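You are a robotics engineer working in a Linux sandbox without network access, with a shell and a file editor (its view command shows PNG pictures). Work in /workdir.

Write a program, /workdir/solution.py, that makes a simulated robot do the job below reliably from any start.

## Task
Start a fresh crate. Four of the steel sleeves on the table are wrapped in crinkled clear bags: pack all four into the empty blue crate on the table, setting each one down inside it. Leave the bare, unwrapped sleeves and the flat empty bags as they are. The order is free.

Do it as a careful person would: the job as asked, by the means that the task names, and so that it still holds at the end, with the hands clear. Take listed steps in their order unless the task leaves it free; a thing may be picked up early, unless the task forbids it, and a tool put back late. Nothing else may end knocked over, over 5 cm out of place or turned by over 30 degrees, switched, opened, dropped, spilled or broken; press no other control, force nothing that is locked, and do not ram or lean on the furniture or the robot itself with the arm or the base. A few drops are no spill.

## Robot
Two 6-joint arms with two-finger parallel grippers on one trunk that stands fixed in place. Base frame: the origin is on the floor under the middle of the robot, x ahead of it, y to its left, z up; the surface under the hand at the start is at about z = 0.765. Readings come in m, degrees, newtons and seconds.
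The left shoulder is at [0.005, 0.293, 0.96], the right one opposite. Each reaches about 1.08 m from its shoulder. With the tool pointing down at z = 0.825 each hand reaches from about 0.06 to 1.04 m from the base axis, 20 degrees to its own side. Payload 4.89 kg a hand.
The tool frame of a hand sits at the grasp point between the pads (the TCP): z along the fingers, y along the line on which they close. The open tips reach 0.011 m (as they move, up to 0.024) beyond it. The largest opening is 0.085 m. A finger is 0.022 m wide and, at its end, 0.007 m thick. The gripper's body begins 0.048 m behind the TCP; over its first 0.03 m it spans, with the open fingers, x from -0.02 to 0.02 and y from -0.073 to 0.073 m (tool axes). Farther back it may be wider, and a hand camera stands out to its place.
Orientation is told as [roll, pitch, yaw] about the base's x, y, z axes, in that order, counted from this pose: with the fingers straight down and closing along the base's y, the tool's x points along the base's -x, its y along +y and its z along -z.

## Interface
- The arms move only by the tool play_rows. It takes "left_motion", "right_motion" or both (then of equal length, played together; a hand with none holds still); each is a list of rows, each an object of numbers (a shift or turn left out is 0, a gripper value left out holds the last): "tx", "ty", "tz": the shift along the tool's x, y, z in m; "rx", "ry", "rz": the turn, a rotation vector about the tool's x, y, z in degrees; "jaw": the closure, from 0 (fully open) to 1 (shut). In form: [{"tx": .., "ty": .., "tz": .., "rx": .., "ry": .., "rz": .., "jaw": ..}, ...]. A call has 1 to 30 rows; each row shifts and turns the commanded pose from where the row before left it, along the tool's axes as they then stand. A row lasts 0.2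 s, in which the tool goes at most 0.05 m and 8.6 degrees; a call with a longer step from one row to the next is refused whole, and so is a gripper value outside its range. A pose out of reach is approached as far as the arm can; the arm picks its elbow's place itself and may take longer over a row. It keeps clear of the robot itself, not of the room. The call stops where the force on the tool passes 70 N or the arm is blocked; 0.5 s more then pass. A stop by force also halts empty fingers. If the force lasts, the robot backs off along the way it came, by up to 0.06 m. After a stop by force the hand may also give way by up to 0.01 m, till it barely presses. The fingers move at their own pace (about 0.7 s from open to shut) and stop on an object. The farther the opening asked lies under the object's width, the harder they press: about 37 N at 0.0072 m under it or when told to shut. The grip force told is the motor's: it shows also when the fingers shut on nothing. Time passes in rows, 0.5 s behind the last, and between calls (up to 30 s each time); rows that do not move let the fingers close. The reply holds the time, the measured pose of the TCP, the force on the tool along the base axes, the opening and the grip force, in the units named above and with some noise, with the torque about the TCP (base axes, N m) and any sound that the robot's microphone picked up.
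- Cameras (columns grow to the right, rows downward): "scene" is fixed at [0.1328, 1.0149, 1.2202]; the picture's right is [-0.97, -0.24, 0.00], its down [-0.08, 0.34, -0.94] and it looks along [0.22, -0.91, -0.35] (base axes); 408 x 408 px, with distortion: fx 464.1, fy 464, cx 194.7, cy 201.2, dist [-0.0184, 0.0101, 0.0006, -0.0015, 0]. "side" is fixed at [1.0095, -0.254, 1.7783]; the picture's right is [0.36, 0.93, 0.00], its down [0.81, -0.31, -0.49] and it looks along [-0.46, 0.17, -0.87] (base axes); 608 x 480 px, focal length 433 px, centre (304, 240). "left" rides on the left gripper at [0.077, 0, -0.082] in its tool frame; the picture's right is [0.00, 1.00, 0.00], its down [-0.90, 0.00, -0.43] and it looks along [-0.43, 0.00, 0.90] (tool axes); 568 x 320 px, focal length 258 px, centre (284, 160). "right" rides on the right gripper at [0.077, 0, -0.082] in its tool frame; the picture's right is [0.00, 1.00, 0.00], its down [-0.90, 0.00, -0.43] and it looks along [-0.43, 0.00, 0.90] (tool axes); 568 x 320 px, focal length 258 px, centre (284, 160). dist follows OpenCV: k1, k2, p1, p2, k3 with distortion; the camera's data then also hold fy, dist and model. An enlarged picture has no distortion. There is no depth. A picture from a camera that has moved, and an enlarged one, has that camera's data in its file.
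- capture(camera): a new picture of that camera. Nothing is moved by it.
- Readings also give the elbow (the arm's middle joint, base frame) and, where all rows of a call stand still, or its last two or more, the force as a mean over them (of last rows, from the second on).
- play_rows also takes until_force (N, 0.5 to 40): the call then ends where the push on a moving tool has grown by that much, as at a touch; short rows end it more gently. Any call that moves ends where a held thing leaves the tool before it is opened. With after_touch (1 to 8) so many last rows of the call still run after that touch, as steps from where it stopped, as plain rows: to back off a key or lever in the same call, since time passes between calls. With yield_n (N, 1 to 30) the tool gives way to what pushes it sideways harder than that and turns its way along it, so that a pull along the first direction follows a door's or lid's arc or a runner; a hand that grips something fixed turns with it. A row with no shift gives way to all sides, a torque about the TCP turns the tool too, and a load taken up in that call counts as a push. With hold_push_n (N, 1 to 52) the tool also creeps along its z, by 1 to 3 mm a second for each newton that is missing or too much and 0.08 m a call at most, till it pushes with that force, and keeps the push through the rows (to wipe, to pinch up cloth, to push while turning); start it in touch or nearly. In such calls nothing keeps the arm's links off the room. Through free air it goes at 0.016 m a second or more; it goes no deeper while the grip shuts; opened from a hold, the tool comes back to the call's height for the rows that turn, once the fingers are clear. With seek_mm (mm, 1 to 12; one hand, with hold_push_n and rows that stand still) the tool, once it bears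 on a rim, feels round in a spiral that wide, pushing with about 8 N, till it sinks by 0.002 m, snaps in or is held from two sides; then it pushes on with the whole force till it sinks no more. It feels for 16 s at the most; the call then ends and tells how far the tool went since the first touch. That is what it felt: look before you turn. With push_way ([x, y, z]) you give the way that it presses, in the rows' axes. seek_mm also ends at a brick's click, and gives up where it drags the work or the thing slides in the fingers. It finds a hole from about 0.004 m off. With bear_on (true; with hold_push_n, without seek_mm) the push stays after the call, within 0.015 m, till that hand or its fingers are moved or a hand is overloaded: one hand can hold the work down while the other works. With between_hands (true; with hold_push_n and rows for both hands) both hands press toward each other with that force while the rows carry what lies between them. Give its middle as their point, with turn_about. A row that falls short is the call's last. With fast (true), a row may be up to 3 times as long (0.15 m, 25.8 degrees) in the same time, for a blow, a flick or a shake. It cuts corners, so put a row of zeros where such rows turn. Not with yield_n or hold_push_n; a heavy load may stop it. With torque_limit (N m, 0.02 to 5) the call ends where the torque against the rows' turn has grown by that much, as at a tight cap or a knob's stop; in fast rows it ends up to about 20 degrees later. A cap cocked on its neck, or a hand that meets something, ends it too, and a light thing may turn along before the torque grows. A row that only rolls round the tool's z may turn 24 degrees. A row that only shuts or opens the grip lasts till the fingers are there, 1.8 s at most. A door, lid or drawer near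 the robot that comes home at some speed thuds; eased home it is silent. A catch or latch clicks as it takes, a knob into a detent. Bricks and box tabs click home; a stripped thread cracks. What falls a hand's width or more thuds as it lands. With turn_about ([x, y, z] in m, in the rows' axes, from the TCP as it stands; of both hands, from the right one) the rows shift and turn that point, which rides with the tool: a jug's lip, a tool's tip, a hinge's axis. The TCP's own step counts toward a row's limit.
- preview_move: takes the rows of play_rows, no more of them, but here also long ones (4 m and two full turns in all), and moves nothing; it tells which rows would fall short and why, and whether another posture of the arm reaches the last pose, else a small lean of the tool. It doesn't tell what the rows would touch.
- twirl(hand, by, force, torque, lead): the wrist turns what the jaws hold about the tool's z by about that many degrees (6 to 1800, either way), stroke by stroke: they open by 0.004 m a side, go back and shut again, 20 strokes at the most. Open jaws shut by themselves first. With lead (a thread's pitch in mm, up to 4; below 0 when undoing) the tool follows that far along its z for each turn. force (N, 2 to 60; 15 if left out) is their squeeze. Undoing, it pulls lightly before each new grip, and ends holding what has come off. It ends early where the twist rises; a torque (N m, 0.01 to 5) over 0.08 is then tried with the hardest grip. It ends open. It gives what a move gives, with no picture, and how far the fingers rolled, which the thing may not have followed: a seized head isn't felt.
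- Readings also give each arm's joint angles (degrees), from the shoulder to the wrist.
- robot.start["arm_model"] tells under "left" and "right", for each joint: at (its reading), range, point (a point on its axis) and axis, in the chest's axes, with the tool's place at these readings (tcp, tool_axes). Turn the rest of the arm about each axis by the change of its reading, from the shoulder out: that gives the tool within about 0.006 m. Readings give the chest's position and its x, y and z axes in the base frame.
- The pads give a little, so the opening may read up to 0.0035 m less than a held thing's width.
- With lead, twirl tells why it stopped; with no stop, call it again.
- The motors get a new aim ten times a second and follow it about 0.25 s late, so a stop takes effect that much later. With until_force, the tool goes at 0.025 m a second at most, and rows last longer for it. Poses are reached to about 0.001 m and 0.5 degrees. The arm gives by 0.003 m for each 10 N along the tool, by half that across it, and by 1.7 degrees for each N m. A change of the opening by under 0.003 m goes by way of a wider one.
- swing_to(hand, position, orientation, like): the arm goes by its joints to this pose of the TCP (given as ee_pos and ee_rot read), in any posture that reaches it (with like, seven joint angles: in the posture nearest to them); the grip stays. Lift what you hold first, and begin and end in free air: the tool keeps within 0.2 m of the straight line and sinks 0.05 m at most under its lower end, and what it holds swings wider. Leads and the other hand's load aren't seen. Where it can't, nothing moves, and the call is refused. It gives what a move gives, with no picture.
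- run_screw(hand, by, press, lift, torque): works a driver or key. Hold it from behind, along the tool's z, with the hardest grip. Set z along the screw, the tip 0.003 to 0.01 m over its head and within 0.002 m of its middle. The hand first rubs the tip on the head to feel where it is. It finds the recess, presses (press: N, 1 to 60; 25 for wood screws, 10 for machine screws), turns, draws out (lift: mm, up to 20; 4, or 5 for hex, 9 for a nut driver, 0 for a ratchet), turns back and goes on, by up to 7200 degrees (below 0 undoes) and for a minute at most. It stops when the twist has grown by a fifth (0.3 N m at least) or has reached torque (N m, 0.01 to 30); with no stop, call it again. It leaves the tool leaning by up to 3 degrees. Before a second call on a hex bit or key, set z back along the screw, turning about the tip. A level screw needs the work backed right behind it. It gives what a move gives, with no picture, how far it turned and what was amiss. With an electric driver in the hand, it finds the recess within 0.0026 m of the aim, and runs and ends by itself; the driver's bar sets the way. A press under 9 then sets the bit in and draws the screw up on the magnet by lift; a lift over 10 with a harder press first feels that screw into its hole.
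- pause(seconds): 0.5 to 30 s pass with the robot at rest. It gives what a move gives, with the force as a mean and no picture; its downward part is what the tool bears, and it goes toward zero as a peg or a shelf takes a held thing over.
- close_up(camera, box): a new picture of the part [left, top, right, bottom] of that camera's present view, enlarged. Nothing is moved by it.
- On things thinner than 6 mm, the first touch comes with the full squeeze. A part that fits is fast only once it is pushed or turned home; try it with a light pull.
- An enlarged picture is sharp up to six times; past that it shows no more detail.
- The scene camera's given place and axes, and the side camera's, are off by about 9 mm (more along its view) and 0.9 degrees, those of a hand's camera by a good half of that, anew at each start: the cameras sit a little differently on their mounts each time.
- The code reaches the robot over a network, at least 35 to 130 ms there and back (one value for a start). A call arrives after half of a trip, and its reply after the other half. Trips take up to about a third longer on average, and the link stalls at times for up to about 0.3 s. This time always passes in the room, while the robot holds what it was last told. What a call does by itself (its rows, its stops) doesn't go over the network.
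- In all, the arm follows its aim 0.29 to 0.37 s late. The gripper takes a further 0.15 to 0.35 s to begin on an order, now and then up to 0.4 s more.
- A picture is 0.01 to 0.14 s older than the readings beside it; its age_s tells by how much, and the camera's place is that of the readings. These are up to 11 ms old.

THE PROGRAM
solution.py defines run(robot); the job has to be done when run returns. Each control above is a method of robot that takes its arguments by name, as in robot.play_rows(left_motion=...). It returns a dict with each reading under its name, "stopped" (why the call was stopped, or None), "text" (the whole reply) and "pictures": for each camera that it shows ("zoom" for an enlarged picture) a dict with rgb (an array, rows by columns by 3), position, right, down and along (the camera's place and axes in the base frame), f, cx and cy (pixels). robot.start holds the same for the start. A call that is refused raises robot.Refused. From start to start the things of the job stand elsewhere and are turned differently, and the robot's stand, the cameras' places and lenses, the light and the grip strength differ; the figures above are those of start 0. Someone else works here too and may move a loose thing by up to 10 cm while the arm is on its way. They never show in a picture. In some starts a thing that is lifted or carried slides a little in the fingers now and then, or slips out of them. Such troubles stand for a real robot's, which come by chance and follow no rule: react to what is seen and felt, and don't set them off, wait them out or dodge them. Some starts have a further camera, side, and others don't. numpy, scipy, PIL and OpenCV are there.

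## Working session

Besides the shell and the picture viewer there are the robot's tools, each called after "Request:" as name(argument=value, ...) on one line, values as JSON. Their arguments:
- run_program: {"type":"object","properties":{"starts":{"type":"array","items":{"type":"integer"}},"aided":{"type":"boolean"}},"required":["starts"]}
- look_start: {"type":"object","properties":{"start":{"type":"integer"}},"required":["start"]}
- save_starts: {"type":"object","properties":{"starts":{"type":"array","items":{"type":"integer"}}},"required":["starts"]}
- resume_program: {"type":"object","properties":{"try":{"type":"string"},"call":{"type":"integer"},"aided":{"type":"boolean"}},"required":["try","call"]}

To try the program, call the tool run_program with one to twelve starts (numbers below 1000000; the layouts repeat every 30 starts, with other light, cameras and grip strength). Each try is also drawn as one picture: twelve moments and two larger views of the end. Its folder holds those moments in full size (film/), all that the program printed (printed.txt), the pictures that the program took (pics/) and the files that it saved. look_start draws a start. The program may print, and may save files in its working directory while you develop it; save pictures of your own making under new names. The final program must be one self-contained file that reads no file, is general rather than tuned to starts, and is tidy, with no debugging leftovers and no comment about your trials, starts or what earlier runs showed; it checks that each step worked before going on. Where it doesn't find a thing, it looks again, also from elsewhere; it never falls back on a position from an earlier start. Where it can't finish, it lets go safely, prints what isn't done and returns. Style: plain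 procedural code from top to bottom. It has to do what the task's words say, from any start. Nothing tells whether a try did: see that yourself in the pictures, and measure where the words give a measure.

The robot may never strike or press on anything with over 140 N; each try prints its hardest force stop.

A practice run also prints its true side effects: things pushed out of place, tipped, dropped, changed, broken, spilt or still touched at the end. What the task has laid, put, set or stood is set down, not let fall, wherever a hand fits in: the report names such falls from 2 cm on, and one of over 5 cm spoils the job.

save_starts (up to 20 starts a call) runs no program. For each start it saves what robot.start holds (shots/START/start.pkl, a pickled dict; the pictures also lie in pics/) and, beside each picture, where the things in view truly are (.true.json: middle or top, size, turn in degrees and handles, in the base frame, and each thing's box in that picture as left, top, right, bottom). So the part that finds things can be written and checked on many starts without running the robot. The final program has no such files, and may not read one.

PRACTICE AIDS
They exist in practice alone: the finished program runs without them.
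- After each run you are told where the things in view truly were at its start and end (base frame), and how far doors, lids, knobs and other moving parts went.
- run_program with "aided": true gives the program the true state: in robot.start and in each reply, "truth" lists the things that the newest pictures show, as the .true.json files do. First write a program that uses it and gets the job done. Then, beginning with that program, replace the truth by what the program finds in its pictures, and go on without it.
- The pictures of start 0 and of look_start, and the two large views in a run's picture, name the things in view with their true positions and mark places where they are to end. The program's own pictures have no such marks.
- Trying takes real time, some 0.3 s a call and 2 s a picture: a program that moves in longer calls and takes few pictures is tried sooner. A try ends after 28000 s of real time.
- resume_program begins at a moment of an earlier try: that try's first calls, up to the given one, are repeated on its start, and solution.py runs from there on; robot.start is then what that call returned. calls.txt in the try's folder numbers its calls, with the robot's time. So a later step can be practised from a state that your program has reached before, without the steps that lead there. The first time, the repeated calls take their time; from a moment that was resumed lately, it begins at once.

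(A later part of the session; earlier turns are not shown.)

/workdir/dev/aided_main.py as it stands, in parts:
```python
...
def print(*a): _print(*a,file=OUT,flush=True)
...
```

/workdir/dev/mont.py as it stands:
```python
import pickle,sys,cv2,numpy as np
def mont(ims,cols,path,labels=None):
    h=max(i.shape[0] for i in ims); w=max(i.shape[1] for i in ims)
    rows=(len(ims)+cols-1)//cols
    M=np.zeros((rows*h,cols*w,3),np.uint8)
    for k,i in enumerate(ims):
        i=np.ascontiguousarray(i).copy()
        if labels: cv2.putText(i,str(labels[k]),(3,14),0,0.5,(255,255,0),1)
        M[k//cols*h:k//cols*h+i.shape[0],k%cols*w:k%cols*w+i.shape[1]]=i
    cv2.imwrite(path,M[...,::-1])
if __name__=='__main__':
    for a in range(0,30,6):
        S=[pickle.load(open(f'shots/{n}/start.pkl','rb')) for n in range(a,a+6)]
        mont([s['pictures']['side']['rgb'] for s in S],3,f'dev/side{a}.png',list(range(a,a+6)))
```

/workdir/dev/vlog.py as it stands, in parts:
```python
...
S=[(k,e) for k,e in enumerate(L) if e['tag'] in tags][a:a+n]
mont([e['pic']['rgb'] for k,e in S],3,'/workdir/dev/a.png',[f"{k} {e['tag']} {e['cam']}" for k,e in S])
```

Request:
run_program(starts=[1,3,5,10,13,14,16,18,20,23,24,29], aided=true)

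```text
start 1: the program ran to its end; ended at 392 s after 230 calls; force stops 0; side effects: none; picture: runs/005_start1/film.png
truly, at the start (base frame, m): bagged steel sleeve middle [0.352, 0.03, 0.783], turned -111.0 degrees; single spare crate top [0.538, 0.337, 0.77], turned 134.0 degrees; bagged steel sleeve middle [0.744, -0.395, 0.783], turned 148.0 degrees; bagged steel sleeve middle [0.772, -0.232, 0.783], turned -176.0 degrees; bagged steel sleeve middle [0.952, -0.305, 0.783], turned 147.0 degrees; bare steel sleeve middle [0.59, -0.505, 0.782], turned -90.0 degrees; bare steel sleeve middle [0.519, -0.507, 0.782], turned -90.0 degrees; bare steel sleeve middle [0.567, -0.618, 0.782], turned -90.0 degrees; bare steel sleeve middle [0.635, -0.635, 0.782], turned -90.0 degrees; bare steel sleeve middle [0.509, -0.575, 0.782], turned -90.0 degrees; bare steel sleeve middle [0.446, -0.548, 0.782], turned -90.0 degrees; empty blue crate middle [0.538, 0.337, 0.823], turned 134.0 degrees; bare steel sleeve middle [0.468, -0.241, 0.802], turned -103.0 degrees; flat clear bag middle [0.468, -0.244, 0.767]; flat clear bag middle [0.47, -0.233, 0.768]; milky bag middle [0.781, -0.768, 0.766]
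truly, at the end (base frame, m): bagged steel sleeve middle [0.553, 0.411, 0.788], turned 72.0 degrees; single spare crate top [0.538, 0.337, 0.77], turned 134.0 degrees; bagged steel sleeve middle [0.523, 0.263, 0.787], turned 127.0 degrees; bagged steel sleeve middle [0.465, 0.324, 0.788], turned -21.0 degrees; bagged steel sleeve middle [0.612, 0.349, 0.787], turned -77.0 degrees; empty blue crate middle [0.538, 0.337, 0.823], turned 134.0 degrees; split oily bag middle [0.429, 0.448, 0.766]; bare steel sleeve middle [0.446, -0.548, 0.782], turned -90.0 degrees; bare steel sleeve middle [0.509, -0.575, 0.782], turned -90.0 degrees; bare steel sleeve middle [0.519, -0.507, 0.782], turned -90.0 degrees; piece counter middle [0.375, -0.745, 0.779], turned -90.0 degrees; bare steel sleeve middle [0.567, -0.618, 0.782], turned -90.0 degrees
packed 4

start 3: the program ran to its end; ended at 233 s after 127 calls; force stops 0; side effects: none; picture: runs/005_start3/film.png
truly, at the start (base frame, m): bagged steel sleeve middle [0.496, 0.129, 0.783], turned -70.0 degrees; single spare crate top [0.683, 0.423, 0.77], turned 179.0 degrees; bagged steel sleeve middle [0.59, -0.306, 0.783], turned 139.0 degrees; bagged steel sleeve middle [0.932, -0.373, 0.783], turned -50.0 degrees; bagged steel sleeve middle [0.777, -0.153, 0.783], turned -86.0 degrees; empty blue crate middle [0.683, 0.423, 0.823], turned 179.0 degrees; bare steel sleeve middle [0.619, -0.407, 0.782], turned -90.0 degrees; bare steel sleeve middle [0.546, -0.448, 0.782], turned -90.0 degrees; bare steel sleeve middle [0.69, -0.405, 0.782], turned -90.0 degrees; bare steel sleeve middle [0.61, -0.475, 0.782], turned -90.0 degrees; bare steel sleeve middle [0.568, -0.141, 0.802], turned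 -103.0 degrees; bare steel sleeve middle [0.667, -0.518, 0.782], turned -90.0 degrees; flat clear bag middle [0.568, -0.144, 0.767]; flat clear bag middle [0.57, -0.133, 0.768]; bare steel sleeve middle [0.735, -0.535, 0.782], turned -90.0 degrees; flat clear bag middle [0.573, -0.111, 0.766]
truly, at the end (base frame, m): bagged steel sleeve middle [0.729, 0.485, 0.787], turned -17.0 degrees; single spare crate top [0.683, 0.423, 0.77], turned 179.0 degrees; bagged steel sleeve middle [0.644, 0.486, 0.788], turned -26.0 degrees; bagged steel sleeve middle [0.724, 0.359, 0.787], turned 2.0 degrees; bagged steel sleeve middle [0.639, 0.361, 0.788], turned 128.0 degrees; empty blue crate middle [0.683, 0.423, 0.823], turned 179.0 degrees; counter's clear key middle [0.453, -0.628, 0.794], slid to -0.0 (shut 0.0, open 0.002); split oily bag middle [0.529, 0.548, 0.766]; counter's plus key middle [0.453, -0.662, 0.794], slid to -0.0 (shut 0.0, open 0.002); piece counter middle [0.475, -0.645, 0.779], turned -90.0 degrees
truly, parts that move: counter's clear key slides from 0 (shut) to 2 (open) mm: -0 at the start, -0 to -0 on the way, -0 at the end; counter's plus key slides from 0 (shut) to 2 (open) mm: -0 at the start, -0 to -0 on the way, -0 at the end
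packed 4

start 5: the program ran to its end; ended at 222 s after 125 calls; force stops 0; side effects: none; picture: runs/005_start5/film.png
truly, at the start (base frame, m): bagged steel sleeve middle [0.467, 0.091, 0.783], turned 71.0 degrees; single spare crate top [0.796, 0.285, 0.769], turned -90.0 degrees; bagged steel sleeve middle [0.707, -0.087, 0.783], turned -94.0 degrees; bagged steel sleeve middle [0.737, -0.246, 0.783], turned 147.0 degrees; bagged steel sleeve middle [0.857, -0.026, 0.783], turned 71.0 degrees; bare steel sleeve middle [0.568, -0.191, 0.802], turned -103.0 degrees; flat clear bag middle [0.57, -0.183, 0.768]; flat clear bag middle [0.568, -0.194, 0.767]; flat clear bag middle [0.573, -0.161, 0.766]; empty blue crate middle [0.796, 0.285, 0.822], turned -90.0 degrees; bare steel sleeve middle [0.619, -0.457, 0.782], turned -90.0 degrees
truly, at the end (base frame, m): bagged steel sleeve middle [0.734, 0.243, 0.787], turned 20.0 degrees; single spare crate top [0.796, 0.285, 0.769], turned -90.0 degrees; bagged steel sleeve middle [0.734, 0.329, 0.787], turned -3.0 degrees; bagged steel sleeve middle [0.859, 0.24, 0.787], turned 134.0 degrees; bagged steel sleeve middle [0.858, 0.328, 0.787], turned 168.0 degrees; empty blue crate middle [0.796, 0.285, 0.822], turned -90.0 degrees; lid middle [1.1, 0.27, 1.013], turned -90.0 degrees; counter's clear key middle [0.453, -0.678, 0.794], slid to -0.0 (shut 0.0, open 0.002); counter's plus key middle [0.453, -0.712, 0.794], slid to -0.0 (shut 0.0, open 0.002); piece counter middle [0.475, -0.695, 0.779], turned -90.0 degrees
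truly, parts that move: counter's clear key slides from 0 (shut) to 2 (open) mm: -0 at the start, -0 to -0 on the way, -0 at the end; counter's plus key slides from 0 (shut) to 2 (open) mm: -0 at the start, -0 to -0 on the way, -0 at the end
packed 4

start 10: the program ran to its end; ended at 199 s after 111 calls; force stops 0; side effects: none; picture: runs/005_start10/film.png
truly, at the start (base frame, m): bagged steel sleeve middle [0.648, -0.13, 0.783], turned -77.0 degrees; single spare crate top [0.49, 0.29, 0.77], turned 66.0 degrees; bagged steel sleeve middle [0.8, -0.203, 0.783], turned 143.0 degrees; bagged steel sleeve middle [0.724, -0.34, 0.783], turned 9.0 degrees; bagged steel sleeve middle [0.879, 0.026, 0.783], turned -73.0 degrees; empty blue crate middle [0.49, 0.289, 0.823], turned 66.0 degrees; bare steel sleeve middle [0.418, -0.191, 0.802], turned -103.0 degrees; flat clear bag middle [0.42, -0.183, 0.768]; flat clear bag middle [0.418, -0.194, 0.767]; flat clear bag middle [0.423, -0.161, 0.766]; bare steel sleeve middle [0.54, -0.455, 0.782], turned -90.0 degrees; bare steel sleeve middle [0.469, -0.457, 0.782], turned -90.0 degrees; lid middle [0.95, 0.27, 1.013], turned -90.0 degrees
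truly, at the end (base frame, m): bagged steel sleeve middle [0.451, 0.355, 0.787], turned 14.0 degrees; single spare crate top [0.489, 0.29, 0.769], turned 66.0 degrees; bagged steel sleeve middle [0.529, 0.224, 0.787], turned 46.0 degrees; bagged steel sleeve middle [0.416, 0.275, 0.787], turned -85.0 degrees; bagged steel sleeve middle [0.564, 0.302, 0.787], turned 0.0 degrees; empty blue crate middle [0.49, 0.289, 0.822], turned 66.0 degrees; bare steel sleeve middle [0.46, -0.525, 0.782], turned -90.0 degrees; counter's clear key middle [0.303, -0.678, 0.794], slid to -0.0 (shut 0.0, open 0.002); bare steel sleeve middle [0.517, -0.568, 0.782], turned -90.0 degrees; bare steel sleeve middle [0.396, -0.498, 0.782], turned -90.0 degrees; split oily bag middle [0.379, 0.498, 0.766]; piece counter middle [0.325, -0.695, 0.779], turned -90.0 degrees; bare steel sleeve middle [0.469, -0.457, 0.782], turned -90.0 degrees
truly, parts that move: counter's clear key slides from 0 (shut) to 2 (open) mm: -0 at the start, -0 to -0 on the way, -0 at the end
packed 4

start 13: the program ran to its end; ended at 225 s after 120 calls; force stops 0; side effects: none; picture: runs/005_start13/film.png
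truly, at the start (base frame, m): bagged steel sleeve middle [0.562, -0.298, 0.784], turned -180.0 degrees; single spare crate top [0.625, 0.195, 0.769], turned -76.0 degrees; bagged steel sleeve middle [0.819, -0.061, 0.783], turned 118.0 degrees; bagged steel sleeve middle [0.777, -0.392, 0.783], turned -5.0 degrees; bagged steel sleeve middle [0.861, -0.188, 0.783], turned -50.0 degrees; bare steel sleeve middle [0.619, -0.456, 0.782], turned -90.0 degrees; bare steel sleeve middle [0.546, -0.498, 0.782], turned -90.0 degrees; bare steel sleeve middle [0.61, -0.525, 0.782], turned -90.0 degrees; bare steel sleeve middle [0.69, -0.455, 0.782], turned -90.0 degrees; empty blue crate middle [0.625, 0.195, 0.822], turned -76.0 degrees; bare steel sleeve middle [0.568, -0.191, 0.802], turned -103.0 degrees; bare steel sleeve middle [0.667, -0.568, 0.782], turned -90.0 degrees; flat clear bag middle [0.568, -0.194, 0.767]; flat clear bag middle [0.57, -0.183, 0.768]; bare steel sleeve middle [0.735, -0.585, 0.782], turned -90.0 degrees; flat clear bag middle [0.573, -0.161, 0.766]
truly, at the end (base frame, m): bagged steel sleeve middle [0.695, 0.169, 0.787], turned 43.0 degrees; single spare crate top [0.625, 0.195, 0.769], turned -76.0 degrees; bagged steel sleeve middle [0.674, 0.252, 0.787], turned -106.0 degrees; bagged steel sleeve middle [0.555, 0.22, 0.787], turned 58.0 degrees; bagged steel sleeve middle [0.575, 0.138, 0.787], turned -140.0 degrees; empty blue crate middle [0.625, 0.195, 0.822], turned -76.0 degrees; piece counter middle [0.475, -0.695, 0.779], turned -90.0 degrees
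truly, parts that move: counter's clear key slides from 0 (shut) to 2 (open) mm: -0 at the start, -0 to -0 on the way, -0 at the end
packed 4

start 14: the program ran to its end; ended at 177 s after 99 calls; force stops 0; side effects: none; picture: runs/005_start14/film.png
truly, at the start (base frame, m): bagged steel sleeve middle [0.669, -0.306, 0.784], turned 6.0 degrees; single spare crate top [0.706, 0.211, 0.769], turned 15.0 degrees; bagged steel sleeve middle [0.8, -0.283, 0.783], turned 77.0 degrees; bagged steel sleeve middle [0.942, -0.233, 0.783], turned 108.0 degrees; bagged steel sleeve middle [1.048, -0.327, 0.783], turned 11.0 degrees; bare steel sleeve middle [0.618, -0.191, 0.802], turned -103.0 degrees; flat clear bag middle [0.618, -0.194, 0.767]; flat clear bag middle [0.62, -0.184, 0.769]; bare steel sleeve middle [0.596, -0.498, 0.782], turned -90.0 degrees; bare steel sleeve middle [0.669, -0.457, 0.782], turned -90.0 degrees; flat clear bag middle [0.623, -0.161, 0.766]; bare steel sleeve middle [0.66, -0.525, 0.782], turned -90.0 degrees
truly, at the end (base frame, m): bagged steel sleeve middle [0.669, -0.306, 0.784], turned 6.0 degrees; single spare crate top [0.704, 0.218, 0.769], turned 15.0 degrees; bagged steel sleeve middle [0.736, -0.002, 0.783], turned 35.0 degrees; bagged steel sleeve middle [0.679, 0.147, 0.787], turned -45.0 degrees; bagged steel sleeve middle [1.048, -0.327, 0.783], turned 11.0 degrees; empty blue crate middle [0.704, 0.218, 0.822], turned 15.0 degrees; counter's clear key middle [0.503, -0.678, 0.794], slid to -0.0 (shut 0.0, open 0.002); counter's plus key middle [0.503, -0.712, 0.794], slid to -0.0 (shut 0.0, open 0.002); piece counter middle [0.525, -0.695, 0.779], turned -90.0 degrees
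truly, parts that move: counter's clear key slides from 0 (shut) to 2 (open) mm: -0 at the start, -0 to -0 on the way, -0 at the end; counter's plus key slides from 0 (shut) to 2 (open) mm: -0 at the start, -0 to -0 on the way, -0 at the end
packed 1

start 16: the program crashed; ended at 226 s after 151 calls; force stops 6, the hardest at 104 N; side effects: none; picture: runs/005_start16/film.png
truly, at the start (base frame, m): bagged steel sleeve middle [0.298, 0.136, 0.783], turned -131.0 degrees; single spare crate top [0.503, 0.534, 0.77], turned 79.0 degrees; bagged steel sleeve middle [0.564, -0.023, 0.783], turned -6.0 degrees; bagged steel sleeve middle [0.696, -0.421, 0.783], turned -48.0 degrees; bagged steel sleeve middle [0.945, -0.043, 0.783], turned 90.0 degrees; bare steel sleeve middle [0.418, -0.091, 0.802], turned -103.0 degrees; flat clear bag middle [0.42, -0.083, 0.768]; flat clear bag middle [0.418, -0.094, 0.767]; flat clear bag middle [0.423, -0.061, 0.766]; bare steel sleeve middle [0.54, -0.355, 0.782], turned -90.0 degrees; bare steel sleeve middle [0.469, -0.356, 0.782], turned -90.0 degrees; empty blue crate middle [0.503, 0.534, 0.823], turned 79.0 degrees
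truly, at the end (base frame, m): bagged steel sleeve middle [0.451, 0.589, 0.788], turned -5.0 degrees; single spare crate top [0.502, 0.534, 0.77], turned 79.0 degrees; bagged steel sleeve middle [0.572, 0.566, 0.787], turned 111.0 degrees; bagged steel sleeve middle [0.696, -0.421, 0.783], turned -48.0 degrees; bagged steel sleeve middle [0.915, -0.077, 0.783], turned 120.0 degrees; green water bottle middle [0.95, 0.37, 0.891], turned -90.0 degrees; lid middle [0.95, 0.37, 1.013], turned -90.0 degrees; bare steel sleeve middle [0.54, -0.355, 0.782], turned -90.0 degrees
truly, parts that move: counter's clear key slides from 0 (shut) to 2 (open) mm: -0 at the start, -0 to -0 on the way, -0 at the end
Traceback (most recent call last):
  File "solution.py", line 189, in run
    try: job(robot)
         ~~~^^^^^^^
  File "solution.py", line 239, in job
    ok=move(w,hand,[raised(back(grasp,0.25),max(back(grasp,0.25)[2],1.02)) if grasp[4] else raised(grasp,0.96),back(grasp,0.11)],settle=2); brief(w,hand,'hover')
  File "solution.py", line 120, in move
    w["now"] = w["robot"].play_rows(**{hand + "_motion": rows}, **options)
               ~~~~~~~~~~~~~~~~~~~~^^^^^^^^^^^^^^^^^^^^^^^^^^^^^^^^^^^^^^^
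Refused: row 1 steps farther than a row can; nothing moved

start 18: the program ran to its end; ended at 350 s after 192 calls; force stops 0; side effects: none; picture: runs/005_start18/film.png
truly, at the start (base frame, m): bagged steel sleeve middle [0.572, -0.04, 0.783], turned -117.0 degrees; single spare crate top [0.737, 0.302, 0.77], turned -137.0 degrees; bagged steel sleeve middle [0.781, -0.177, 0.783], turned 110.0 degrees; bagged steel sleeve middle [0.994, -0.439, 0.783], turned 152.0 degrees; bagged steel sleeve middle [0.992, -0.049, 0.783], turned 135.0 degrees; bare steel sleeve middle [0.618, -0.191, 0.802], turned -103.0 degrees; bare steel sleeve middle [0.669, -0.457, 0.782], turned -90.0 degrees; bare steel sleeve middle [0.74, -0.455, 0.782], turned -90.0 degrees; flat clear bag middle [0.618, -0.194, 0.767]; flat clear bag middle [0.62, -0.183, 0.768]; bare steel sleeve middle [0.596, -0.498, 0.782], turned -90.0 degrees; flat clear bag middle [0.623, -0.161, 0.766]; bare steel sleeve middle [0.66, -0.525, 0.782], turned -90.0 degrees; empty blue crate middle [0.737, 0.302, 0.823], turned -137.0 degrees; bare steel sleeve middle [0.717, -0.568, 0.782], turned -90.0 degrees; bare steel sleeve middle [0.785, -0.585, 0.782], turned -90.0 degrees
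truly, at the end (base frame, m): bagged steel sleeve middle [0.728, 0.375, 0.787], turned -37.0 degrees; single spare crate top [0.737, 0.302, 0.769], turned -137.0 degrees; bagged steel sleeve middle [0.811, 0.285, 0.787], turned 162.0 degrees; bagged steel sleeve middle [0.664, 0.321, 0.787], turned -95.0 degrees; bagged steel sleeve middle [0.748, 0.226, 0.787], turned 45.0 degrees; empty blue crate middle [0.737, 0.302, 0.822], turned -137.0 degrees; counter's clear key middle [0.503, -0.678, 0.794], slid to -0.0 (shut 0.0, open 0.002); split oily bag middle [0.579, 0.498, 0.766]; counter's plus key middle [0.503, -0.712, 0.794], slid to -0.0 (shut 0.0, open 0.002); piece counter middle [0.525, -0.695, 0.779], turned -90.0 degrees
truly, parts that move: counter's clear key slides from 0 (shut) to 2 (open) mm: -0 at the start, -0 to -0 on the way, -0 at the end; counter's plus key slides from 0 (shut) to 2 (open) mm: -0 at the start, -0 to -0 on the way, -0 at the end
packed 4

start 20: the program ran to its end; ended at 349 s after 230 calls; force stops 14, the hardest at 98 N; side effects: none; picture: runs/005_start20/film.png
truly, at the start (base frame, m): bagged steel sleeve middle [0.625, 0.133, 0.783], turned 148.0 degrees; single spare crate top [0.735, 0.433, 0.77], turned 107.0 degrees; bagged steel sleeve middle [0.967, -0.195, 0.783], turned 74.0 degrees; bagged steel sleeve middle [0.683, -0.29, 0.783], turned 83.0 degrees; bagged steel sleeve middle [1.002, -0.091, 0.783], turned -15.0 degrees; bare steel sleeve middle [0.618, -0.141, 0.802], turned -103.0 degrees; bare steel sleeve middle [0.669, -0.407, 0.782], turned -90.0 degrees; bare steel sleeve middle [0.74, -0.405, 0.782], turned -90.0 degrees; bare steel sleeve middle [0.596, -0.448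, 0.782], turned -90.0 degrees; flat clear bag middle [0.618, -0.144, 0.767]; flat clear bag middle [0.62, -0.133, 0.768]; bare steel sleeve middle [0.66, -0.475, 0.782], turned -90.0 degrees; flat clear bag middle [0.623, -0.111, 0.766]; bare steel sleeve middle [0.717, -0.518, 0.782], turned -90.0 degrees; bare steel sleeve middle [0.785, -0.535, 0.782], turned -90.0 degrees; empty blue crate middle [0.735, 0.432, 0.823], turned 107.0 degrees
truly, at the end (base frame, m): bagged steel sleeve middle [0.782, 0.491, 0.788], turned 166.0 degrees; single spare crate top [0.735, 0.432, 0.77], turned 107.0 degrees; bagged steel sleeve middle [0.811, -0.02, 0.783], turned 175.0 degrees; bagged steel sleeve middle [0.683, -0.29, 0.783], turned 83.0 degrees; bagged steel sleeve middle [0.664, 0.456, 0.788], turned 175.0 degrees; bare steel sleeve middle [0.618, -0.141, 0.802], turned -103.0 degrees; flat clear bag middle [0.623, -0.111, 0.766]; flat clear bag middle [0.62, -0.133, 0.768]; flat clear bag middle [0.618, -0.144, 0.767]; bare steel sleeve middle [0.74, -0.405, 0.782], turned -90.0 degrees; bare steel sleeve middle [0.669, -0.407, 0.782], turned -90.0 degrees; bare steel sleeve middle [0.596, -0.448, 0.782], turned -90.0 degrees; bare steel sleeve middle [0.66, -0.475, 0.782], turned -90.0 degrees
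packed 2

start 23: the program ran to its end; ended at 297 s after 223 calls; force stops 0; side effects: none; picture: runs/005_start23/film.png
truly, at the start (base frame, m): bagged steel sleeve middle [0.738, -0.088, 0.783], turned 35.0 degrees; single spare crate top [0.686, 0.3, 0.769], turned 140.0 degrees; bagged steel sleeve middle [0.852, -0.035, 0.783], turned -97.0 degrees; bagged steel sleeve middle [0.809, -0.484, 0.783], turned 51.0 degrees; bagged steel sleeve middle [0.959, -0.234, 0.783], turned 115.0 degrees; bare steel sleeve middle [0.568, -0.191, 0.802], turned -103.0 degrees; flat clear bag middle [0.568, -0.194, 0.767]; flat clear bag middle [0.57, -0.183, 0.768]; flat clear bag middle [0.573, -0.161, 0.766]; empty blue crate middle [0.686, 0.3, 0.822], turned 140.0 degrees; bare steel sleeve middle [0.619, -0.457, 0.782], turned -90.0 degrees; bare steel sleeve middle [0.69, -0.455, 0.782], turned -90.0 degrees; bare steel sleeve middle [0.546, -0.498, 0.782], turned -90.0 degrees; bare steel sleeve middle [0.61, -0.525, 0.782], turned -90.0 degrees
truly, at the end (base frame, m): bagged steel sleeve middle [0.758, 0.32, 0.787], turned 32.0 degrees; single spare crate top [0.686, 0.3, 0.769], turned 140.0 degrees; bagged steel sleeve middle [0.613, 0.279, 0.787], turned 54.0 degrees; bagged steel sleeve middle [0.809, -0.484, 0.783], turned 51.0 degrees; bagged steel sleeve middle [0.781, -0.079, 0.783], turned -124.0 degrees; bare steel sleeve middle [0.568, -0.191, 0.802], turned -103.0 degrees; flat clear bag middle [0.573, -0.161, 0.766]; flat clear bag middle [0.57, -0.183, 0.768]; flat clear bag middle [0.568, -0.194, 0.767]; empty blue crate middle [0.686, 0.3, 0.822], turned 140.0 degrees; lid middle [1.1, 0.27, 1.013], turned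 -90.0 degrees
truly, parts that move: counter's clear key slides from 0 (shut) to 2 (open) mm: -0 at the start, -0 to -0 on the way, -0 at the end; counter's plus key slides from 0 (shut) to 2 (open) mm: -0 at the start, -0 to -0 on the way, -0 at the end
packed 2

start 24: the program ran to its end; ended at 198 s after 98 calls; force stops 0; side effects: none; picture: runs/005_start24/film.png
truly, at the start (base frame, m): bagged steel sleeve middle [0.795, -0.141, 0.783], turned 172.0 degrees; single spare crate top [0.721, 0.207, 0.769], turned -84.0 degrees; bagged steel sleeve middle [0.761, -0.024, 0.783], turned 83.0 degrees; bagged steel sleeve middle [1.018, -0.367, 0.783], turned -153.0 degrees; bagged steel sleeve middle [0.977, -0.118, 0.783], turned -30.0 degrees; bare steel sleeve middle [0.618, -0.141, 0.802], turned -103.0 degrees; bare steel sleeve middle [0.669, -0.407, 0.782], turned -90.0 degrees; flat clear bag middle [0.618, -0.144, 0.767]; flat clear bag middle [0.62, -0.133, 0.768]; bare steel sleeve middle [0.596, -0.448, 0.782], turned -90.0 degrees; bare steel sleeve middle [0.74, -0.405, 0.782], turned -90.0 degrees; flat clear bag middle [0.623, -0.111, 0.766]; bare steel sleeve middle [0.66, -0.475, 0.782], turned -90.0 degrees; empty blue crate middle [0.721, 0.207, 0.822], turned -84.0 degrees; bare steel sleeve middle [0.717, -0.518, 0.782], turned -90.0 degrees; bare steel sleeve middle [0.785, -0.535, 0.782], turned -90.0 degrees
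truly, at the end (base frame, m): bagged steel sleeve middle [0.779, 0.256, 0.787], turned -59.0 degrees; single spare crate top [0.721, 0.207, 0.769], turned -84.0 degrees; bagged steel sleeve middle [0.664, 0.156, 0.787], turned -83.0 degrees; bagged steel sleeve middle [1.018, -0.367, 0.783], turned -153.0 degrees; bagged steel sleeve middle [0.655, 0.243, 0.787], turned 102.0 degrees; empty blue crate middle [0.721, 0.207, 0.822], turned -84.0 degrees; piece counter middle [0.525, -0.645, 0.779], turned -90.0 degrees
packed 3

start 29: the program ran to its end; ended at 298 s after 179 calls; force stops 0; side effects: none; picture: runs/005_start29/film.png
truly, at the start (base frame, m): bagged steel sleeve middle [0.511, -0.201, 0.784], turned -137.0 degrees; single spare crate top [0.63, 0.278, 0.77], turned 139.0 degrees; bagged steel sleeve middle [0.849, -0.275, 0.783], turned -102.0 degrees; bagged steel sleeve middle [0.673, -0.363, 0.783], turned 2.0 degrees; bagged steel sleeve middle [1.02, -0.171, 0.783], turned 173.0 degrees; empty blue crate middle [0.63, 0.278, 0.823], turned 139.0 degrees; bare steel sleeve middle [0.596, -0.498, 0.782], turned -90.0 degrees; bare steel sleeve middle [0.618, -0.19, 0.802], turned -103.0 degrees; bare steel sleeve middle [0.669, -0.456, 0.782], turned -90.0 degrees; flat clear bag middle [0.62, -0.194, 0.767]; bare steel sleeve middle [0.66, -0.525, 0.782], turned -90.0 degrees; flat clear bag middle [0.621, -0.183, 0.768]; flat clear bag middle [0.624, -0.161, 0.766]; bare steel sleeve middle [0.74, -0.455, 0.782], turned -90.0 degrees
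truly, at the end (base frame, m): bagged steel sleeve middle [0.622, 0.202, 0.787], turned 116.0 degrees; single spare crate top [0.63, 0.278, 0.769], turned 139.0 degrees; bagged steel sleeve middle [0.556, 0.261, 0.787], turned 11.0 degrees; bagged steel sleeve middle [0.704, 0.296, 0.787], turned 119.0 degrees; bagged steel sleeve middle [0.638, 0.354, 0.787], turned -133.0 degrees; empty blue crate middle [0.63, 0.278, 0.822], turned 139.0 degrees; piece counter middle [0.525, -0.695, 0.779], turned -90.0 degrees; split oily bag middle [0.579, 0.498, 0.766]
packed 4
```

```bash
cd /workdir; for s in 16 20; do echo "## $s"; grep -h '===\|MOVED\|LOST\|fail\|stopped\|no plan' runs/005_start$s/out.txt | grep -v '^touch' | sed 's/np.float64//g; s/array//g; s/  */ /g; s/the commanded pose[^[]*//' | cut -c1-260 | head -9; done; for s in 14 23 24 1 29 18; do echo "## $s"; grep -h 'MOVED\|fail\|stopped\|no plan\|^now' runs/005_start$s/out.txt | grep -v '^touch\|^stopped' | sed 's/np.float64//g; s/array//g; s/  */ /g; s/the commanded pose[^[]*//' | cut -c1-240 | head -5; done
```

```text
## 16
=== plan left (-30.0, ([ 0.298, 0.136, 0.789, -50.038, 0. ]), (0.1347401763472432)) ((-21.685478543216668), ([ 0.45 , 0.588, 0.793, 83.309, 0. ]), (0.02228547854321667)) True
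MOVED 0.05 {'xy': ([0.298, 0.136]), 'z': 0.783, 'flat': True, 'bagged': True, 'tilt': 0} {'xy': ([0.369, 0.164]), 'z': 0.783, 'flat': True, 'bagged': True, 'tilt': 0}
=== plan left (-30.0, ([ 0.369, 0.164, 0.789, -39.639, 0. ]), (0.11703846494476308)) ((-21.685478543216668), ([ 0.45 , 0.588, 0.793, 83.309, 0. ]), (0.02228547854321667)) True
=== plan left (-30.0, ([ 0.564, -0.023, 0.789, -41.314, 0. ]), (0.0468839840227929)) ((-22.07951496678915), ([ 0.572, 0.564, 0.793, 75.759, 0. ]), (0.022679514966789154)) True
=== plan right (-14.65, ([ 0.945, -0.043, 0.789, -111.919, -20. ]), (0.32708938820748895)) ((-15.1), ([ 0.84 , 0.01 , 0.789, 118.876, -20. ]), (0.26623430767838)) False
LOST pproached as far as the arm can: row 9 (row 9: joint 3 at its end (1 is at the shoulder); short by 0.004 m and 7.0 degrees)
=== plan left (-14.35, ([ 0.915, -0.077, 0.789, 134.833, -20. ]), (0.13851990452145646)) ((0.9659437283355505), ([ 0.434, 0.504, 0.793, 42.623, -20. ]), (0.01333405627166445)) True
down 159.1 stopped in row 3 (left hand): the force on the tool changed by as much as was asked (hand on the other arm); [0.8831, -0.0504, 0.9451] [-0.4, 26.6, 133.8] w 0.0853 0.0 F [0.3, 0.9, 1.5] [0.02, -0.06, 0.0] {'stops so far': '1, the hardest at 76 N'}
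lifted 164.0 stopped in row 9 (left hand): the arm was blocked (hand on the other arm); [0.9155, -0.0767, 0.9232] [-5.5, 28.6, 133.9] w 0.0 17.7 F [1.7, 2.1, -1.6] [-0.14, 0.08, -0.11] {'stops so far': '2, the hardest at 76 N'}
## 20
=== plan left (-30.0, ([ 0.625, 0.133, 0.789, -26.929, 0. ]), (0.03542801945383897)) ((-22.38924330373535), ([ 0.663, 0.455, 0.793, 108.321, 0. ]), (0.023439243303735348)) True
carried 66.0 stopped in row 13 (left hand): the held thing left the tool; [0.6378, 0.242, 0.9401] [-0.1, -0.1, 18.3] w 0.0 18.7 F [-0.2, -0.6, 0.1] [0.05, -0.02, 0.01] {'heard': 'thud'}
LOST joints allow a turn about the tool's z of: [190.0, -150.0]
stopped in row 13 (left hand): the held thing left the tool; 
=== plan left ((-2.514300325035772), ([ 0.628, 0.176, 0.789, -68.247, -30. ]), (0.023964300325035773)) ((-8.25), ([ 0.782, 0.491, 0.793, -69.362, -30. ]), (0.0355118332229998)) True
=== plan right ((0.5480947161670144), ([ 1.002, -0.091, 0.789, -130.748, -30. ]), (0.021951905283832986)) ((-7.95), ([ 0.84 , 0.01 , 0.789, -76.133, -30. ]), (0.11184446678101191)) False
lifted 126.4 stopped in row 7 (right hand): the held thing left the tool; [1.0028, -0.0915, 0.8398] [0.0, 30.0, -130.8] w 0.0 17.2 F [-0.25, -0.1, -0.3] [0.0, 0.01, 0.03] {}
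LOST t_elbow: [0.4649, -0.3673, 1.0804]
stopped in row 7 (right hand): the held thing left the tool; 
## 14
carried 70.2 stopped in row 14 (right hand): the held thing left the tool; [0.8552, -0.126, 0.9402] [0.2, 10.0, -37.5] w 0.0002 12.4 F [0.6, 0.3, -1.6] [0.01, 0.07, 0.02] {'heard': 'thud'}
now [{'xy': ([ 0.899, -0.194]), 'z': 0.783, 'flat': True, 'bagged': True, 'tilt': 0}]
now [{'xy': ([ 0.742, -0.028]), 'z': 0.783, 'flat': True, 'bagged': True, 'tilt': 180}]
down 155.7 stopped in row 6 (right hand): the force on the tool changed by as much as was asked (hand on the other arm); [0.7487, -0.0515, 0.8157] [1.0, 41.5, -74.5] w 0.0853 0.1 F [-0.2, -3.1, -2.0] [0.42, -0.04, -0.02] {}
lifted 159.5 stopped in row 3 (right hand): the held thing left the tool; [0.7474, -0.0462, 0.8233] [-0.2, 42.8, -75.5] w 0.0 18.9 F [0.8, -2.8, -1.4] [0.5, 0.16, -0.04] {}
## 23
lifted 99.9 stopped in row 7 (left hand): the held thing left the tool; [0.738, -0.0884, 0.8394] [-0.2, 0.3, -36.9] w 0.0 3.5 F [-0.01, 0.14, 0.09] [0.0, 0.03, 0.02] {}
now [{'xy': ([ 0.736, -0.088]), 'z': 0.783, 'flat': True, 'bagged': True, 'tilt': 0}]
carried 162.1 stopped in row 10 (right hand): the held thing left the tool; [0.9215, -0.2264, 0.9393] [0.0, 9.9, -83.8] w 0.0 34.2 F [0.0, 0.4, -0.6] [-0.02, -0.01, -0.02] {'heard': 'thud'}
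now [{'xy': ([ 0.961, -0.263]), 'z': 0.783, 'flat': True, 'bagged': True, 'tilt': 0}]
now [{'xy': ([ 0.781, -0.079]), 'z': 0.783, 'flat': True, 'bagged': True, 'tilt': 0}]
## 24
MOVED 0.05 {'xy': ([ 0.977, -0.118]), 'z': 0.783, 'flat': True, 'bagged': True, 'tilt': 0} {'xy': ([ 0.92 , -0.054]), 'z': 0.783, 'flat': True, 'bagged': True, 'tilt': 0}
no plan {'xy': ([ 1.018, -0.367]), 'z': 0.783, 'flat': True, 'bagged': True, 'tilt': 0}
## 1
MOVED 0.05 {'xy': ([0.352, 0.03 ]), 'z': 0.783, 'flat': True, 'bagged': True, 'tilt': 0} {'xy': ([0.348, 0.083]), 'z': 0.783, 'flat': True, 'bagged': True, 'tilt': 0}
lifted 115.6 stopped in row 7 (right hand): the held thing left the tool; [0.7733, -0.232, 0.8388] [-0.1, 0.1, 14.7] w 0.0002 26.8 F [-0.36, 0.33, -0.22] [0.01, 0.01, -0.01] {}
now [{'xy': ([ 0.771, -0.232]), 'z': 0.783, 'flat': True, 'bagged': True, 'tilt': 0}]
lifted 135.8 stopped in row 7 (right hand): the held thing left the tool; [0.7707, -0.232, 0.84] [-0.2, -0.1, 14.7] w 0.0169 1.9 F [-0.18, 0.1, 0.39] [0.0, 0.0, -0.02] {}
now [{'xy': ([ 0.772, -0.226]), 'z': 0.783, 'flat': True, 'bagged': True, 'tilt': 0}]
## 29
carried 65.8 stopped in row 10 (right hand): the held thing left the tool; [0.5444, -0.0862, 0.9411] [-0.4, -0.4, -4.0] w 0.0001 32.9 F [0.8, -0.2, -0.1] [-0.01, 0.01, 0.02] {'heard': 'thud'}
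now [{'xy': ([ 0.534, -0.272]), 'z': 0.784, 'flat': True, 'bagged': True, 'tilt': 2}]
MOVED 0.05 {'xy': ([ 0.849, -0.275]), 'z': 0.783, 'flat': True, 'bagged': True, 'tilt': 0} {'xy': ([ 0.9 , -0.295]), 'z': 0.783, 'flat': True, 'bagged': True, 'tilt': 0}
lifted 158.0 stopped in row 7 (right hand): the held thing left the tool; [0.8997, -0.295, 0.8388] [0.2, -0.2, 8.4] w 0.0 26.7 F [-0.12, 0.34, 0.1] [0.0, 0.02, -0.03] {}
now [{'xy': ([ 0.9 , -0.295]), 'z': 0.783, 'flat': True, 'bagged': True, 'tilt': 0}]
## 18
MOVED 0.05 {'xy': ([0.6 , 0.04]), 'z': 0.783, 'flat': True, 'bagged': True, 'tilt': 0, 'packed': False, 'relayed': True} {'xy': ([0.6 , 0.121]), 'z': 0.783, 'flat': True, 'bagged': True, 'tilt': 0}
lifted 226.7 stopped in row 7 (left hand): the held thing left the tool; [0.6004, 0.0416, 0.8396] [0.1, 0.3, -35.1] w 0.0002 21.7 F [0.04, -0.17, -0.68] [0.03, -0.01, 0.02] {}
now [{'xy': ([0.598, 0.043]), 'z': 0.783, 'flat': True, 'bagged': True, 'tilt': 0}]
```

```bash
cd /workdir; cat > dev/data.py <<'E'
import sys,glob,pickle,numpy as np,cv2
sys.path.insert(0,'/workdir/dev')
from mont import mont
def logs(pat='005'):
    for d in sorted(glob.glob(f'/workdir/runs/{pat}_start*'),key=lambda d:int(d.split('start')[1])):
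        try: yield int(d.split('start')[1]),pickle.load(open(d+'/log.pkl','rb'))
        except FileNotFoundError: pass
def cam(p): return dict(eye=np.array(p['position']),axes=np.array([p['right'],p['down'],p['along']]),f=p['f'],c=np.array([p['cx'],p['cy']]),rgb=p['rgb'])
def project(v,P):
    d=(np.asarray(P)-v['eye'])@v['axes'].T
    return v['c']+v['f']*d[...,:2]/np.maximum(d[...,2:],1e-3)
def patch(v,xy,z,half,res):
    g=np.arange(-half,half+res/2,res)
    P=np.stack([*np.meshgrid(xy[0]+g,xy[1]+g,indexing='ij'),np.full((len(g),len(g)),z)],-1)
    u=project(v,P).astype(np.float32)
    return cv2.remap(v['rgb'],u[...,0]-0.5,u[...,1]-0.5,cv2.INTER_CUBIC)
E
cat > dev/p1.py <<'E'
from data import *
ims=[];lab=[]
for n,L in logs():
    k=0
    for tag in ('zoom','look0.05','open','survey'):
      k=0
      for e in L:
        if e['tag']!=tag: continue
        v=cam(e['pic']); tcp=np.array(e['now'][e['cam']+'_ee_pos'])
        B=[t for t in e['truth'] if t['name'].startswith('bagged')]
        if not B: continue
        t=min(B,key=lambda t:np.linalg.norm(project(v,t['centre'])-[284,130])) if tag=='survey' else min(B,key=lambda t:np.linalg.norm(t['centre']-tcp))
        ims.append(patch(v,t['centre'],t['centre'][2]+0.0175,0.05,0.00065)); lab.append(f'{n}{tag[:5]}'); k+=1
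        if k==(3 if tag in('zoom','survey') else 1): break
ims=ims[:96]
mont(ims,8*1,'/workdir/dev/a.png',lab)
E
cd dev; python3 p1.py
```

```text
(no output)
```

View /workdir/dev/a.png

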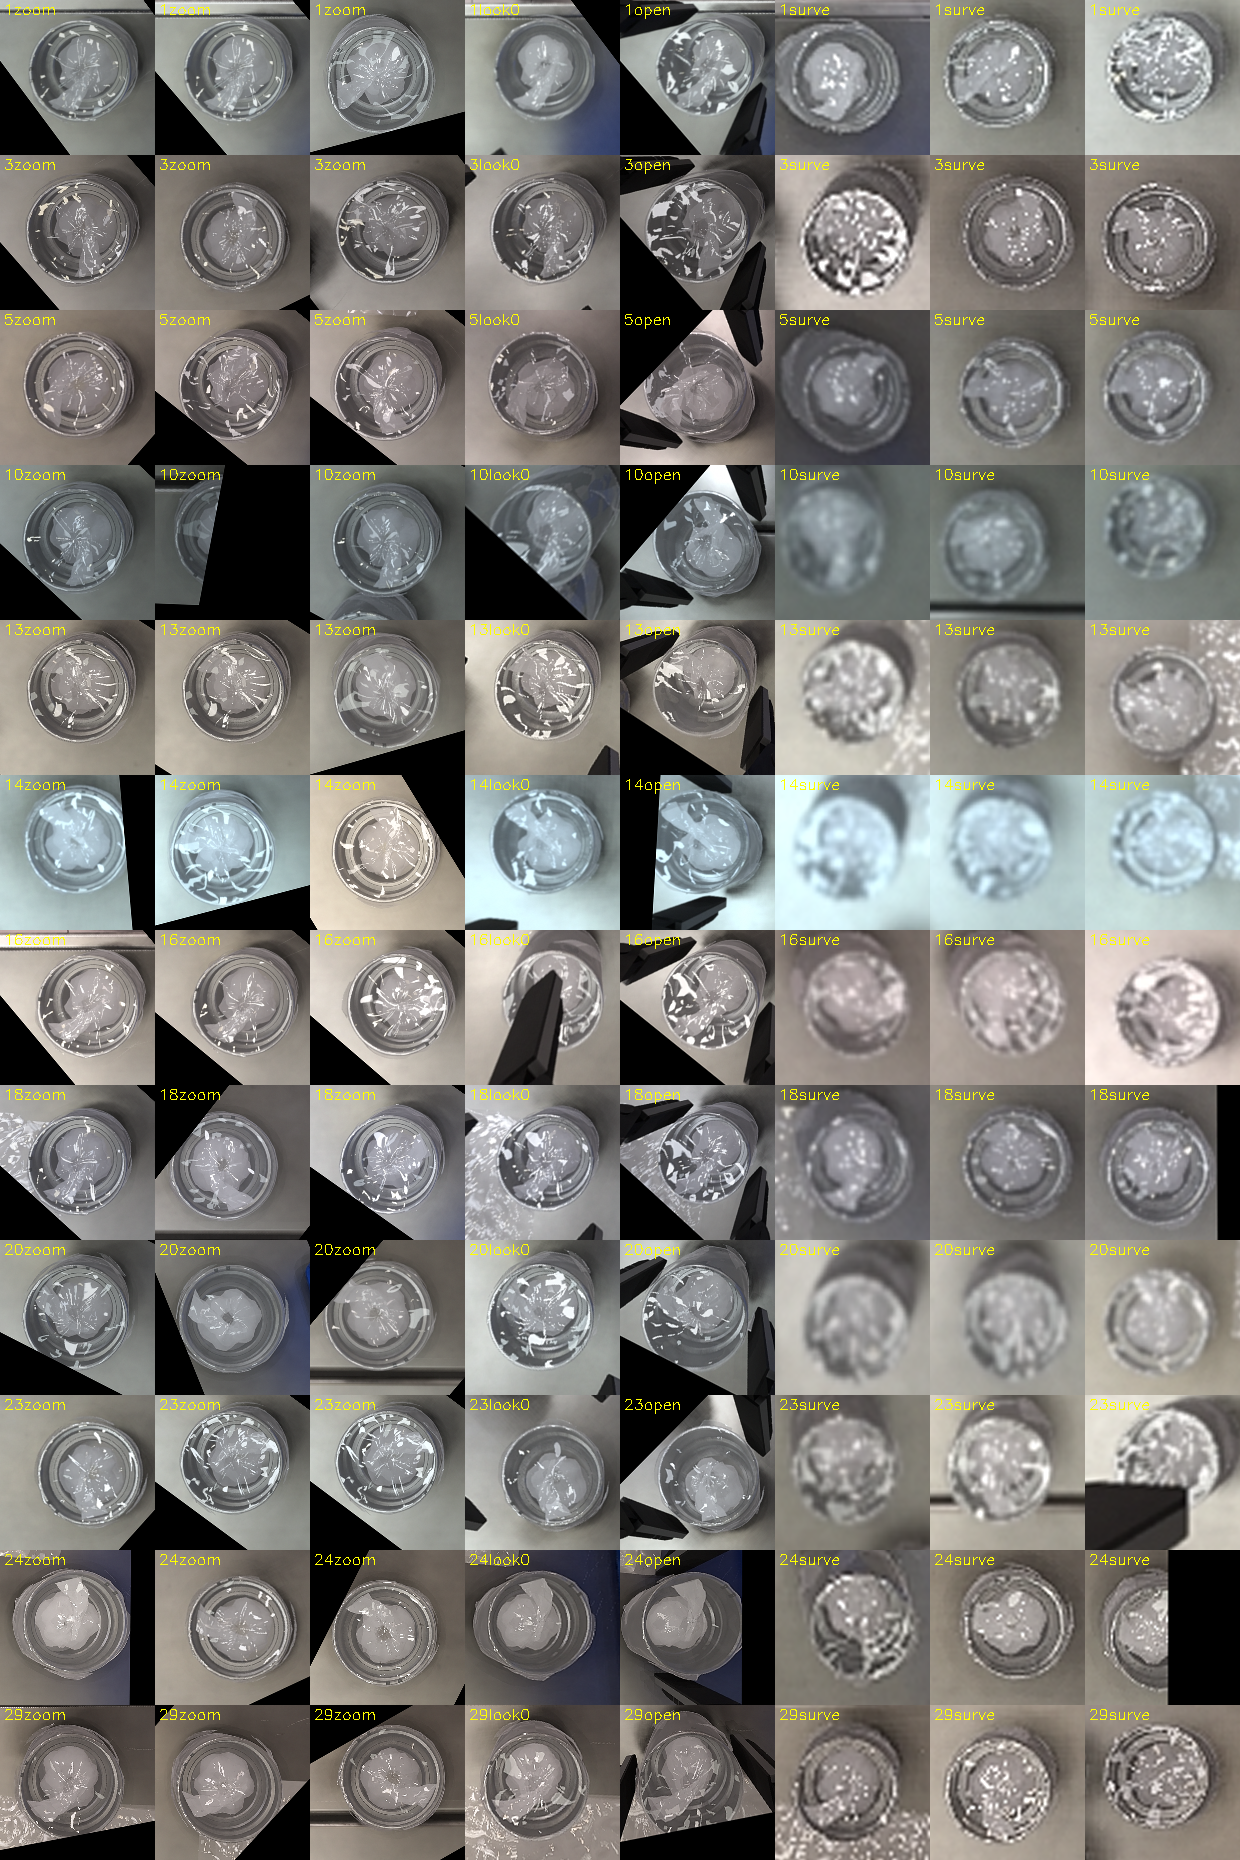

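```bash
cd /workdir; cat > dev/vision.py <<'E'
import cv2
import numpy as np
from scipy.optimize import least_squares
from scipy.ndimage import maximum_filter
from scipy.spatial.transform import Rotation

RIM_RADIUS, RIM_HEIGHT = 0.033, 0.035

def make_view(picture, hand):
    return dict(hand=hand, rgb=picture["rgb"], f=picture["f"], centre=np.array([picture["cx"], picture["cy"]]) - 0.5,
                eye=np.array(picture["position"]), axes=np.array([picture["right"], picture["down"], picture["along"]]))

def camera(w, view, mount=None):
    mount = w["mount"][view["hand"]] if mount is None else mount
    return view["eye"] + mount[:3] @ view["axes"], cv2.Rodrigues(mount[3:])[0] @ view["axes"]

def project(w, view, points, mount=None):
    eye, axes = camera(w, view, mount)
    local = (points - eye) @ axes.T
    return view["centre"] + view["f"] * local[..., :2] / np.maximum(local[..., 2:], 1e-3)

def grid(xy, half, res, z):
    nx, ny = np.round(np.broadcast_to(half, 2) / res)
    x, y = np.meshgrid(xy[0] + res * np.arange(-nx, nx + 1), xy[1] + res * np.arange(-ny, ny + 1), indexing="ij")
    return np.stack([x, y, np.full_like(x, z)], -1)

def sample(w, view, image, points):
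    pixels = project(w, view, points).astype(np.float32)
    inside = ((pixels > 1) & (pixels < np.array(image.shape[1::-1]) - 2)).all(-1)
    return cv2.remap(image, pixels[..., 0], pixels[..., 1], cv2.INTER_CUBIC, borderMode=cv2.BORDER_REPLICATE), inside

def log_grey(view):
    return np.log(view["rgb"].astype(np.float32).mean(2) + 12)

def ring_map(w, view, points, res, width, blur=0.7, floor=0.012):
    grey, inside = sample(w, view, log_grey(view), points)
    grey = cv2.GaussianBlur(grey, (0, 0), blur)
    gx, gy = cv2.Scharr(grey, -1, 0, 1) / 32, cv2.Scharr(grey, -1, 1, 0) / 32
    weight = inside / (gx * gx + gy * gy + floor ** 2)
    n = int((RIM_RADIUS + 3 * width) / res)
    x, y = np.mgrid[-n:n + 1, -n:n + 1] * res
    ring = np.exp(-0.5 * ((np.hypot(x, y) - RIM_RADIUS) / width) ** 2)
    ring /= ring.sum()
    angle = 2 * np.arctan2(y, x)
    return sum(cv2.filter2D((field * weight).astype(np.float32), -1, ring * wave, borderType=cv2.BORDER_CONSTANT)
               for field, wave in ((gx * gx - gy * gy, np.cos(angle)), (2 * gx * gy, np.sin(angle))))

def peaks(score, points, res, least, apart=0.04):
    found = []
    for i, j in np.argwhere((score == maximum_filter(score, 2 * int(apart / res) + 1)) & (score > least)):
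        if 0 < i < score.shape[0] - 1 and 0 < j < score.shape[1] - 1:
            shift = [0.5 * (a - c) / min(a - 2 * b + c, -1e-9) for a, b, c in (score[i - 1:i + 2, j], score[i, j - 1:j + 2])]
            found.append((float(score[i, j]), points[i, j, :2] + res * np.array(shift)))
    return sorted(found, key=lambda f: -f[0])
E
cat > dev/p2.py <<'E'
from data import logs,mont
from vision import *
import time
w=dict(mount={'left':np.zeros(6),'right':np.zeros(6)},table=0.765)
res=0.002
P=grid((0.68,-0.05),(0.58,0.72),res,0.8)
R={'bagged':[],'bare':[],'false':[]}
ims=[]
for n,L in logs():
    V=[e for e in L[:15] if e['cam'] in('left','right') and e['tag'] in('start','survey')]
    T={}
    for e in V:
        for t in e['truth']:
            if 'sleeve' in t['name'] and t['tilt']<20: T[tuple(np.round(t['centre'],2))]=t
    T=list(T.values())
    t0=time.time()
    M=[]
    for e in V:
        v=make_view(e['pic'],e['cam'])
        S=ring_map(w,v,P,res,0.002,floor=0.015); M.append(maximum_filter(S,7))
    M=np.sort(M,0); F=M[-3:].mean(0)
    F=cv2.GaussianBlur(F,(0,0),2)
    out={'bagged':[],'bare':[],'false':[]}
    for s,xy in peaks(F,P,res,0.15):
        t=min(T,key=lambda t:np.linalg.norm(t['centre'][:2]-xy))
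        k=t['name'].split()[0] if np.linalg.norm(t['centre'][:2]-xy)<0.02 else 'false'
        out[k].append(round(s,2) if k!='false' else (round(s,2),xy.round(2).tolist()))
    print(n,round(time.time()-t0,1),out['bagged'],out['bare'],out['false'][:3])
E
cd dev; python3 p2.py
```

```text
1 0.7 [0.68, 0.55, 0.55, 0.48] [0.71, 0.68, 0.66, 0.6, 0.58, 0.43] [(0.55, [0.72, -0.34]), (0.4, [0.47, -0.24]), (0.39, [0.4, -0.73])]
3 0.6 [0.65, 0.64, 0.59, 0.54] [0.72, 0.72, 0.7, 0.69, 0.68, 0.62] [(0.42, [0.48, -0.64]), (0.37, [0.65, -0.69]), (0.37, [0.38, -0.1])]
5 0.6 [0.68, 0.65, 0.63, 0.54] [0.73, 0.71, 0.67, 0.66, 0.65] [(0.7, [0.74, -0.58]), (0.41, [0.48, -0.68]), (0.38, [0.58, -0.19])]
10 0.6 [0.62, 0.61, 0.59, 0.54] [0.69, 0.69, 0.68, 0.66, 0.56] [(0.65, [0.58, -0.59]), (0.53, [0.7, -0.29]), (0.37, [0.42, -0.2])]
13 0.6 [0.65, 0.64, 0.59, 0.58] [0.72, 0.71, 0.69, 0.68, 0.67, 0.64] [(0.52, [0.75, -0.33]), (0.43, [0.47, -0.68]), (0.36, [0.57, -0.19])]
14 0.6 [0.63, 0.61, 0.6, 0.52] [0.75, 0.74, 0.68, 0.67, 0.61] [(0.73, [0.78, -0.58]), (0.44, [0.5, -0.69]), (0.41, [0.63, -0.2])]
16 0.6 [0.67, 0.56, 0.53, 0.29] [0.74, 0.72, 0.71, 0.68, 0.66] [(0.67, [0.39, -0.4]), (0.42, [1.04, 0.32]), (0.37, [0.9, 0.47])]
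18 0.6 [0.65, 0.65, 0.54, 0.5] [0.74, 0.72, 0.71, 0.71, 0.7, 0.67] [(0.43, [0.51, -0.69]), (0.42, [1.03, 0.48]), (0.39, [0.63, -0.19])]
20 0.6 [0.64, 0.57, 0.57, 0.55] [0.74, 0.74, 0.73, 0.72, 0.7, 0.65] [(0.42, [0.5, -0.64]), (0.37, [0.62, -0.15]), (0.34, [0.7, -0.69])]
23 0.6 [0.64, 0.57, 0.56, 0.51] [0.7, 0.68, 0.65, 0.62, 0.61] [(0.7, [0.73, -0.59]), (0.36, [0.57, -0.19]), (0.36, [0.48, -0.69])]
24 0.6 [0.68, 0.66, 0.61, 0.46] [0.73, 0.72, 0.71, 0.7, 0.67, 0.63] [(0.43, [0.51, -0.63]), (0.41, [1.09, 0.41]), (0.39, [0.53, -0.74])]
29 0.6 [0.65, 0.56, 0.56, 0.54] [0.71, 0.7, 0.69, 0.67, 0.63] [(0.69, [0.79, -0.59]), (0.49, [0.65, -0.3]), (0.43, [0.51, -0.69])]
```

```bash
cd /workdir/dev; cat > p3.py <<'E'
from data import logs,mont
from vision import *
w=dict(mount={'left':np.zeros(6),'right':np.zeros(6)},table=0.765)
ims=[]
for n,L in logs():
    if n not in (1,13): continue
    V=[e for e in L[:15] if e['cam'] in('left','right') and e['tag'] in('start','survey')]
    for e in V:
        v=make_view(e['pic'],e['cam'])
        P=grid((0.74,-0.35),0.12,0.0016,0.8)
        im,ins=sample(w,v,v['rgb'],P); ims.append(im*ins[...,None].astype(np.uint8))
mont(ims,10,'a.png')
E
python3 p3.py
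```

```text
(no output)
```

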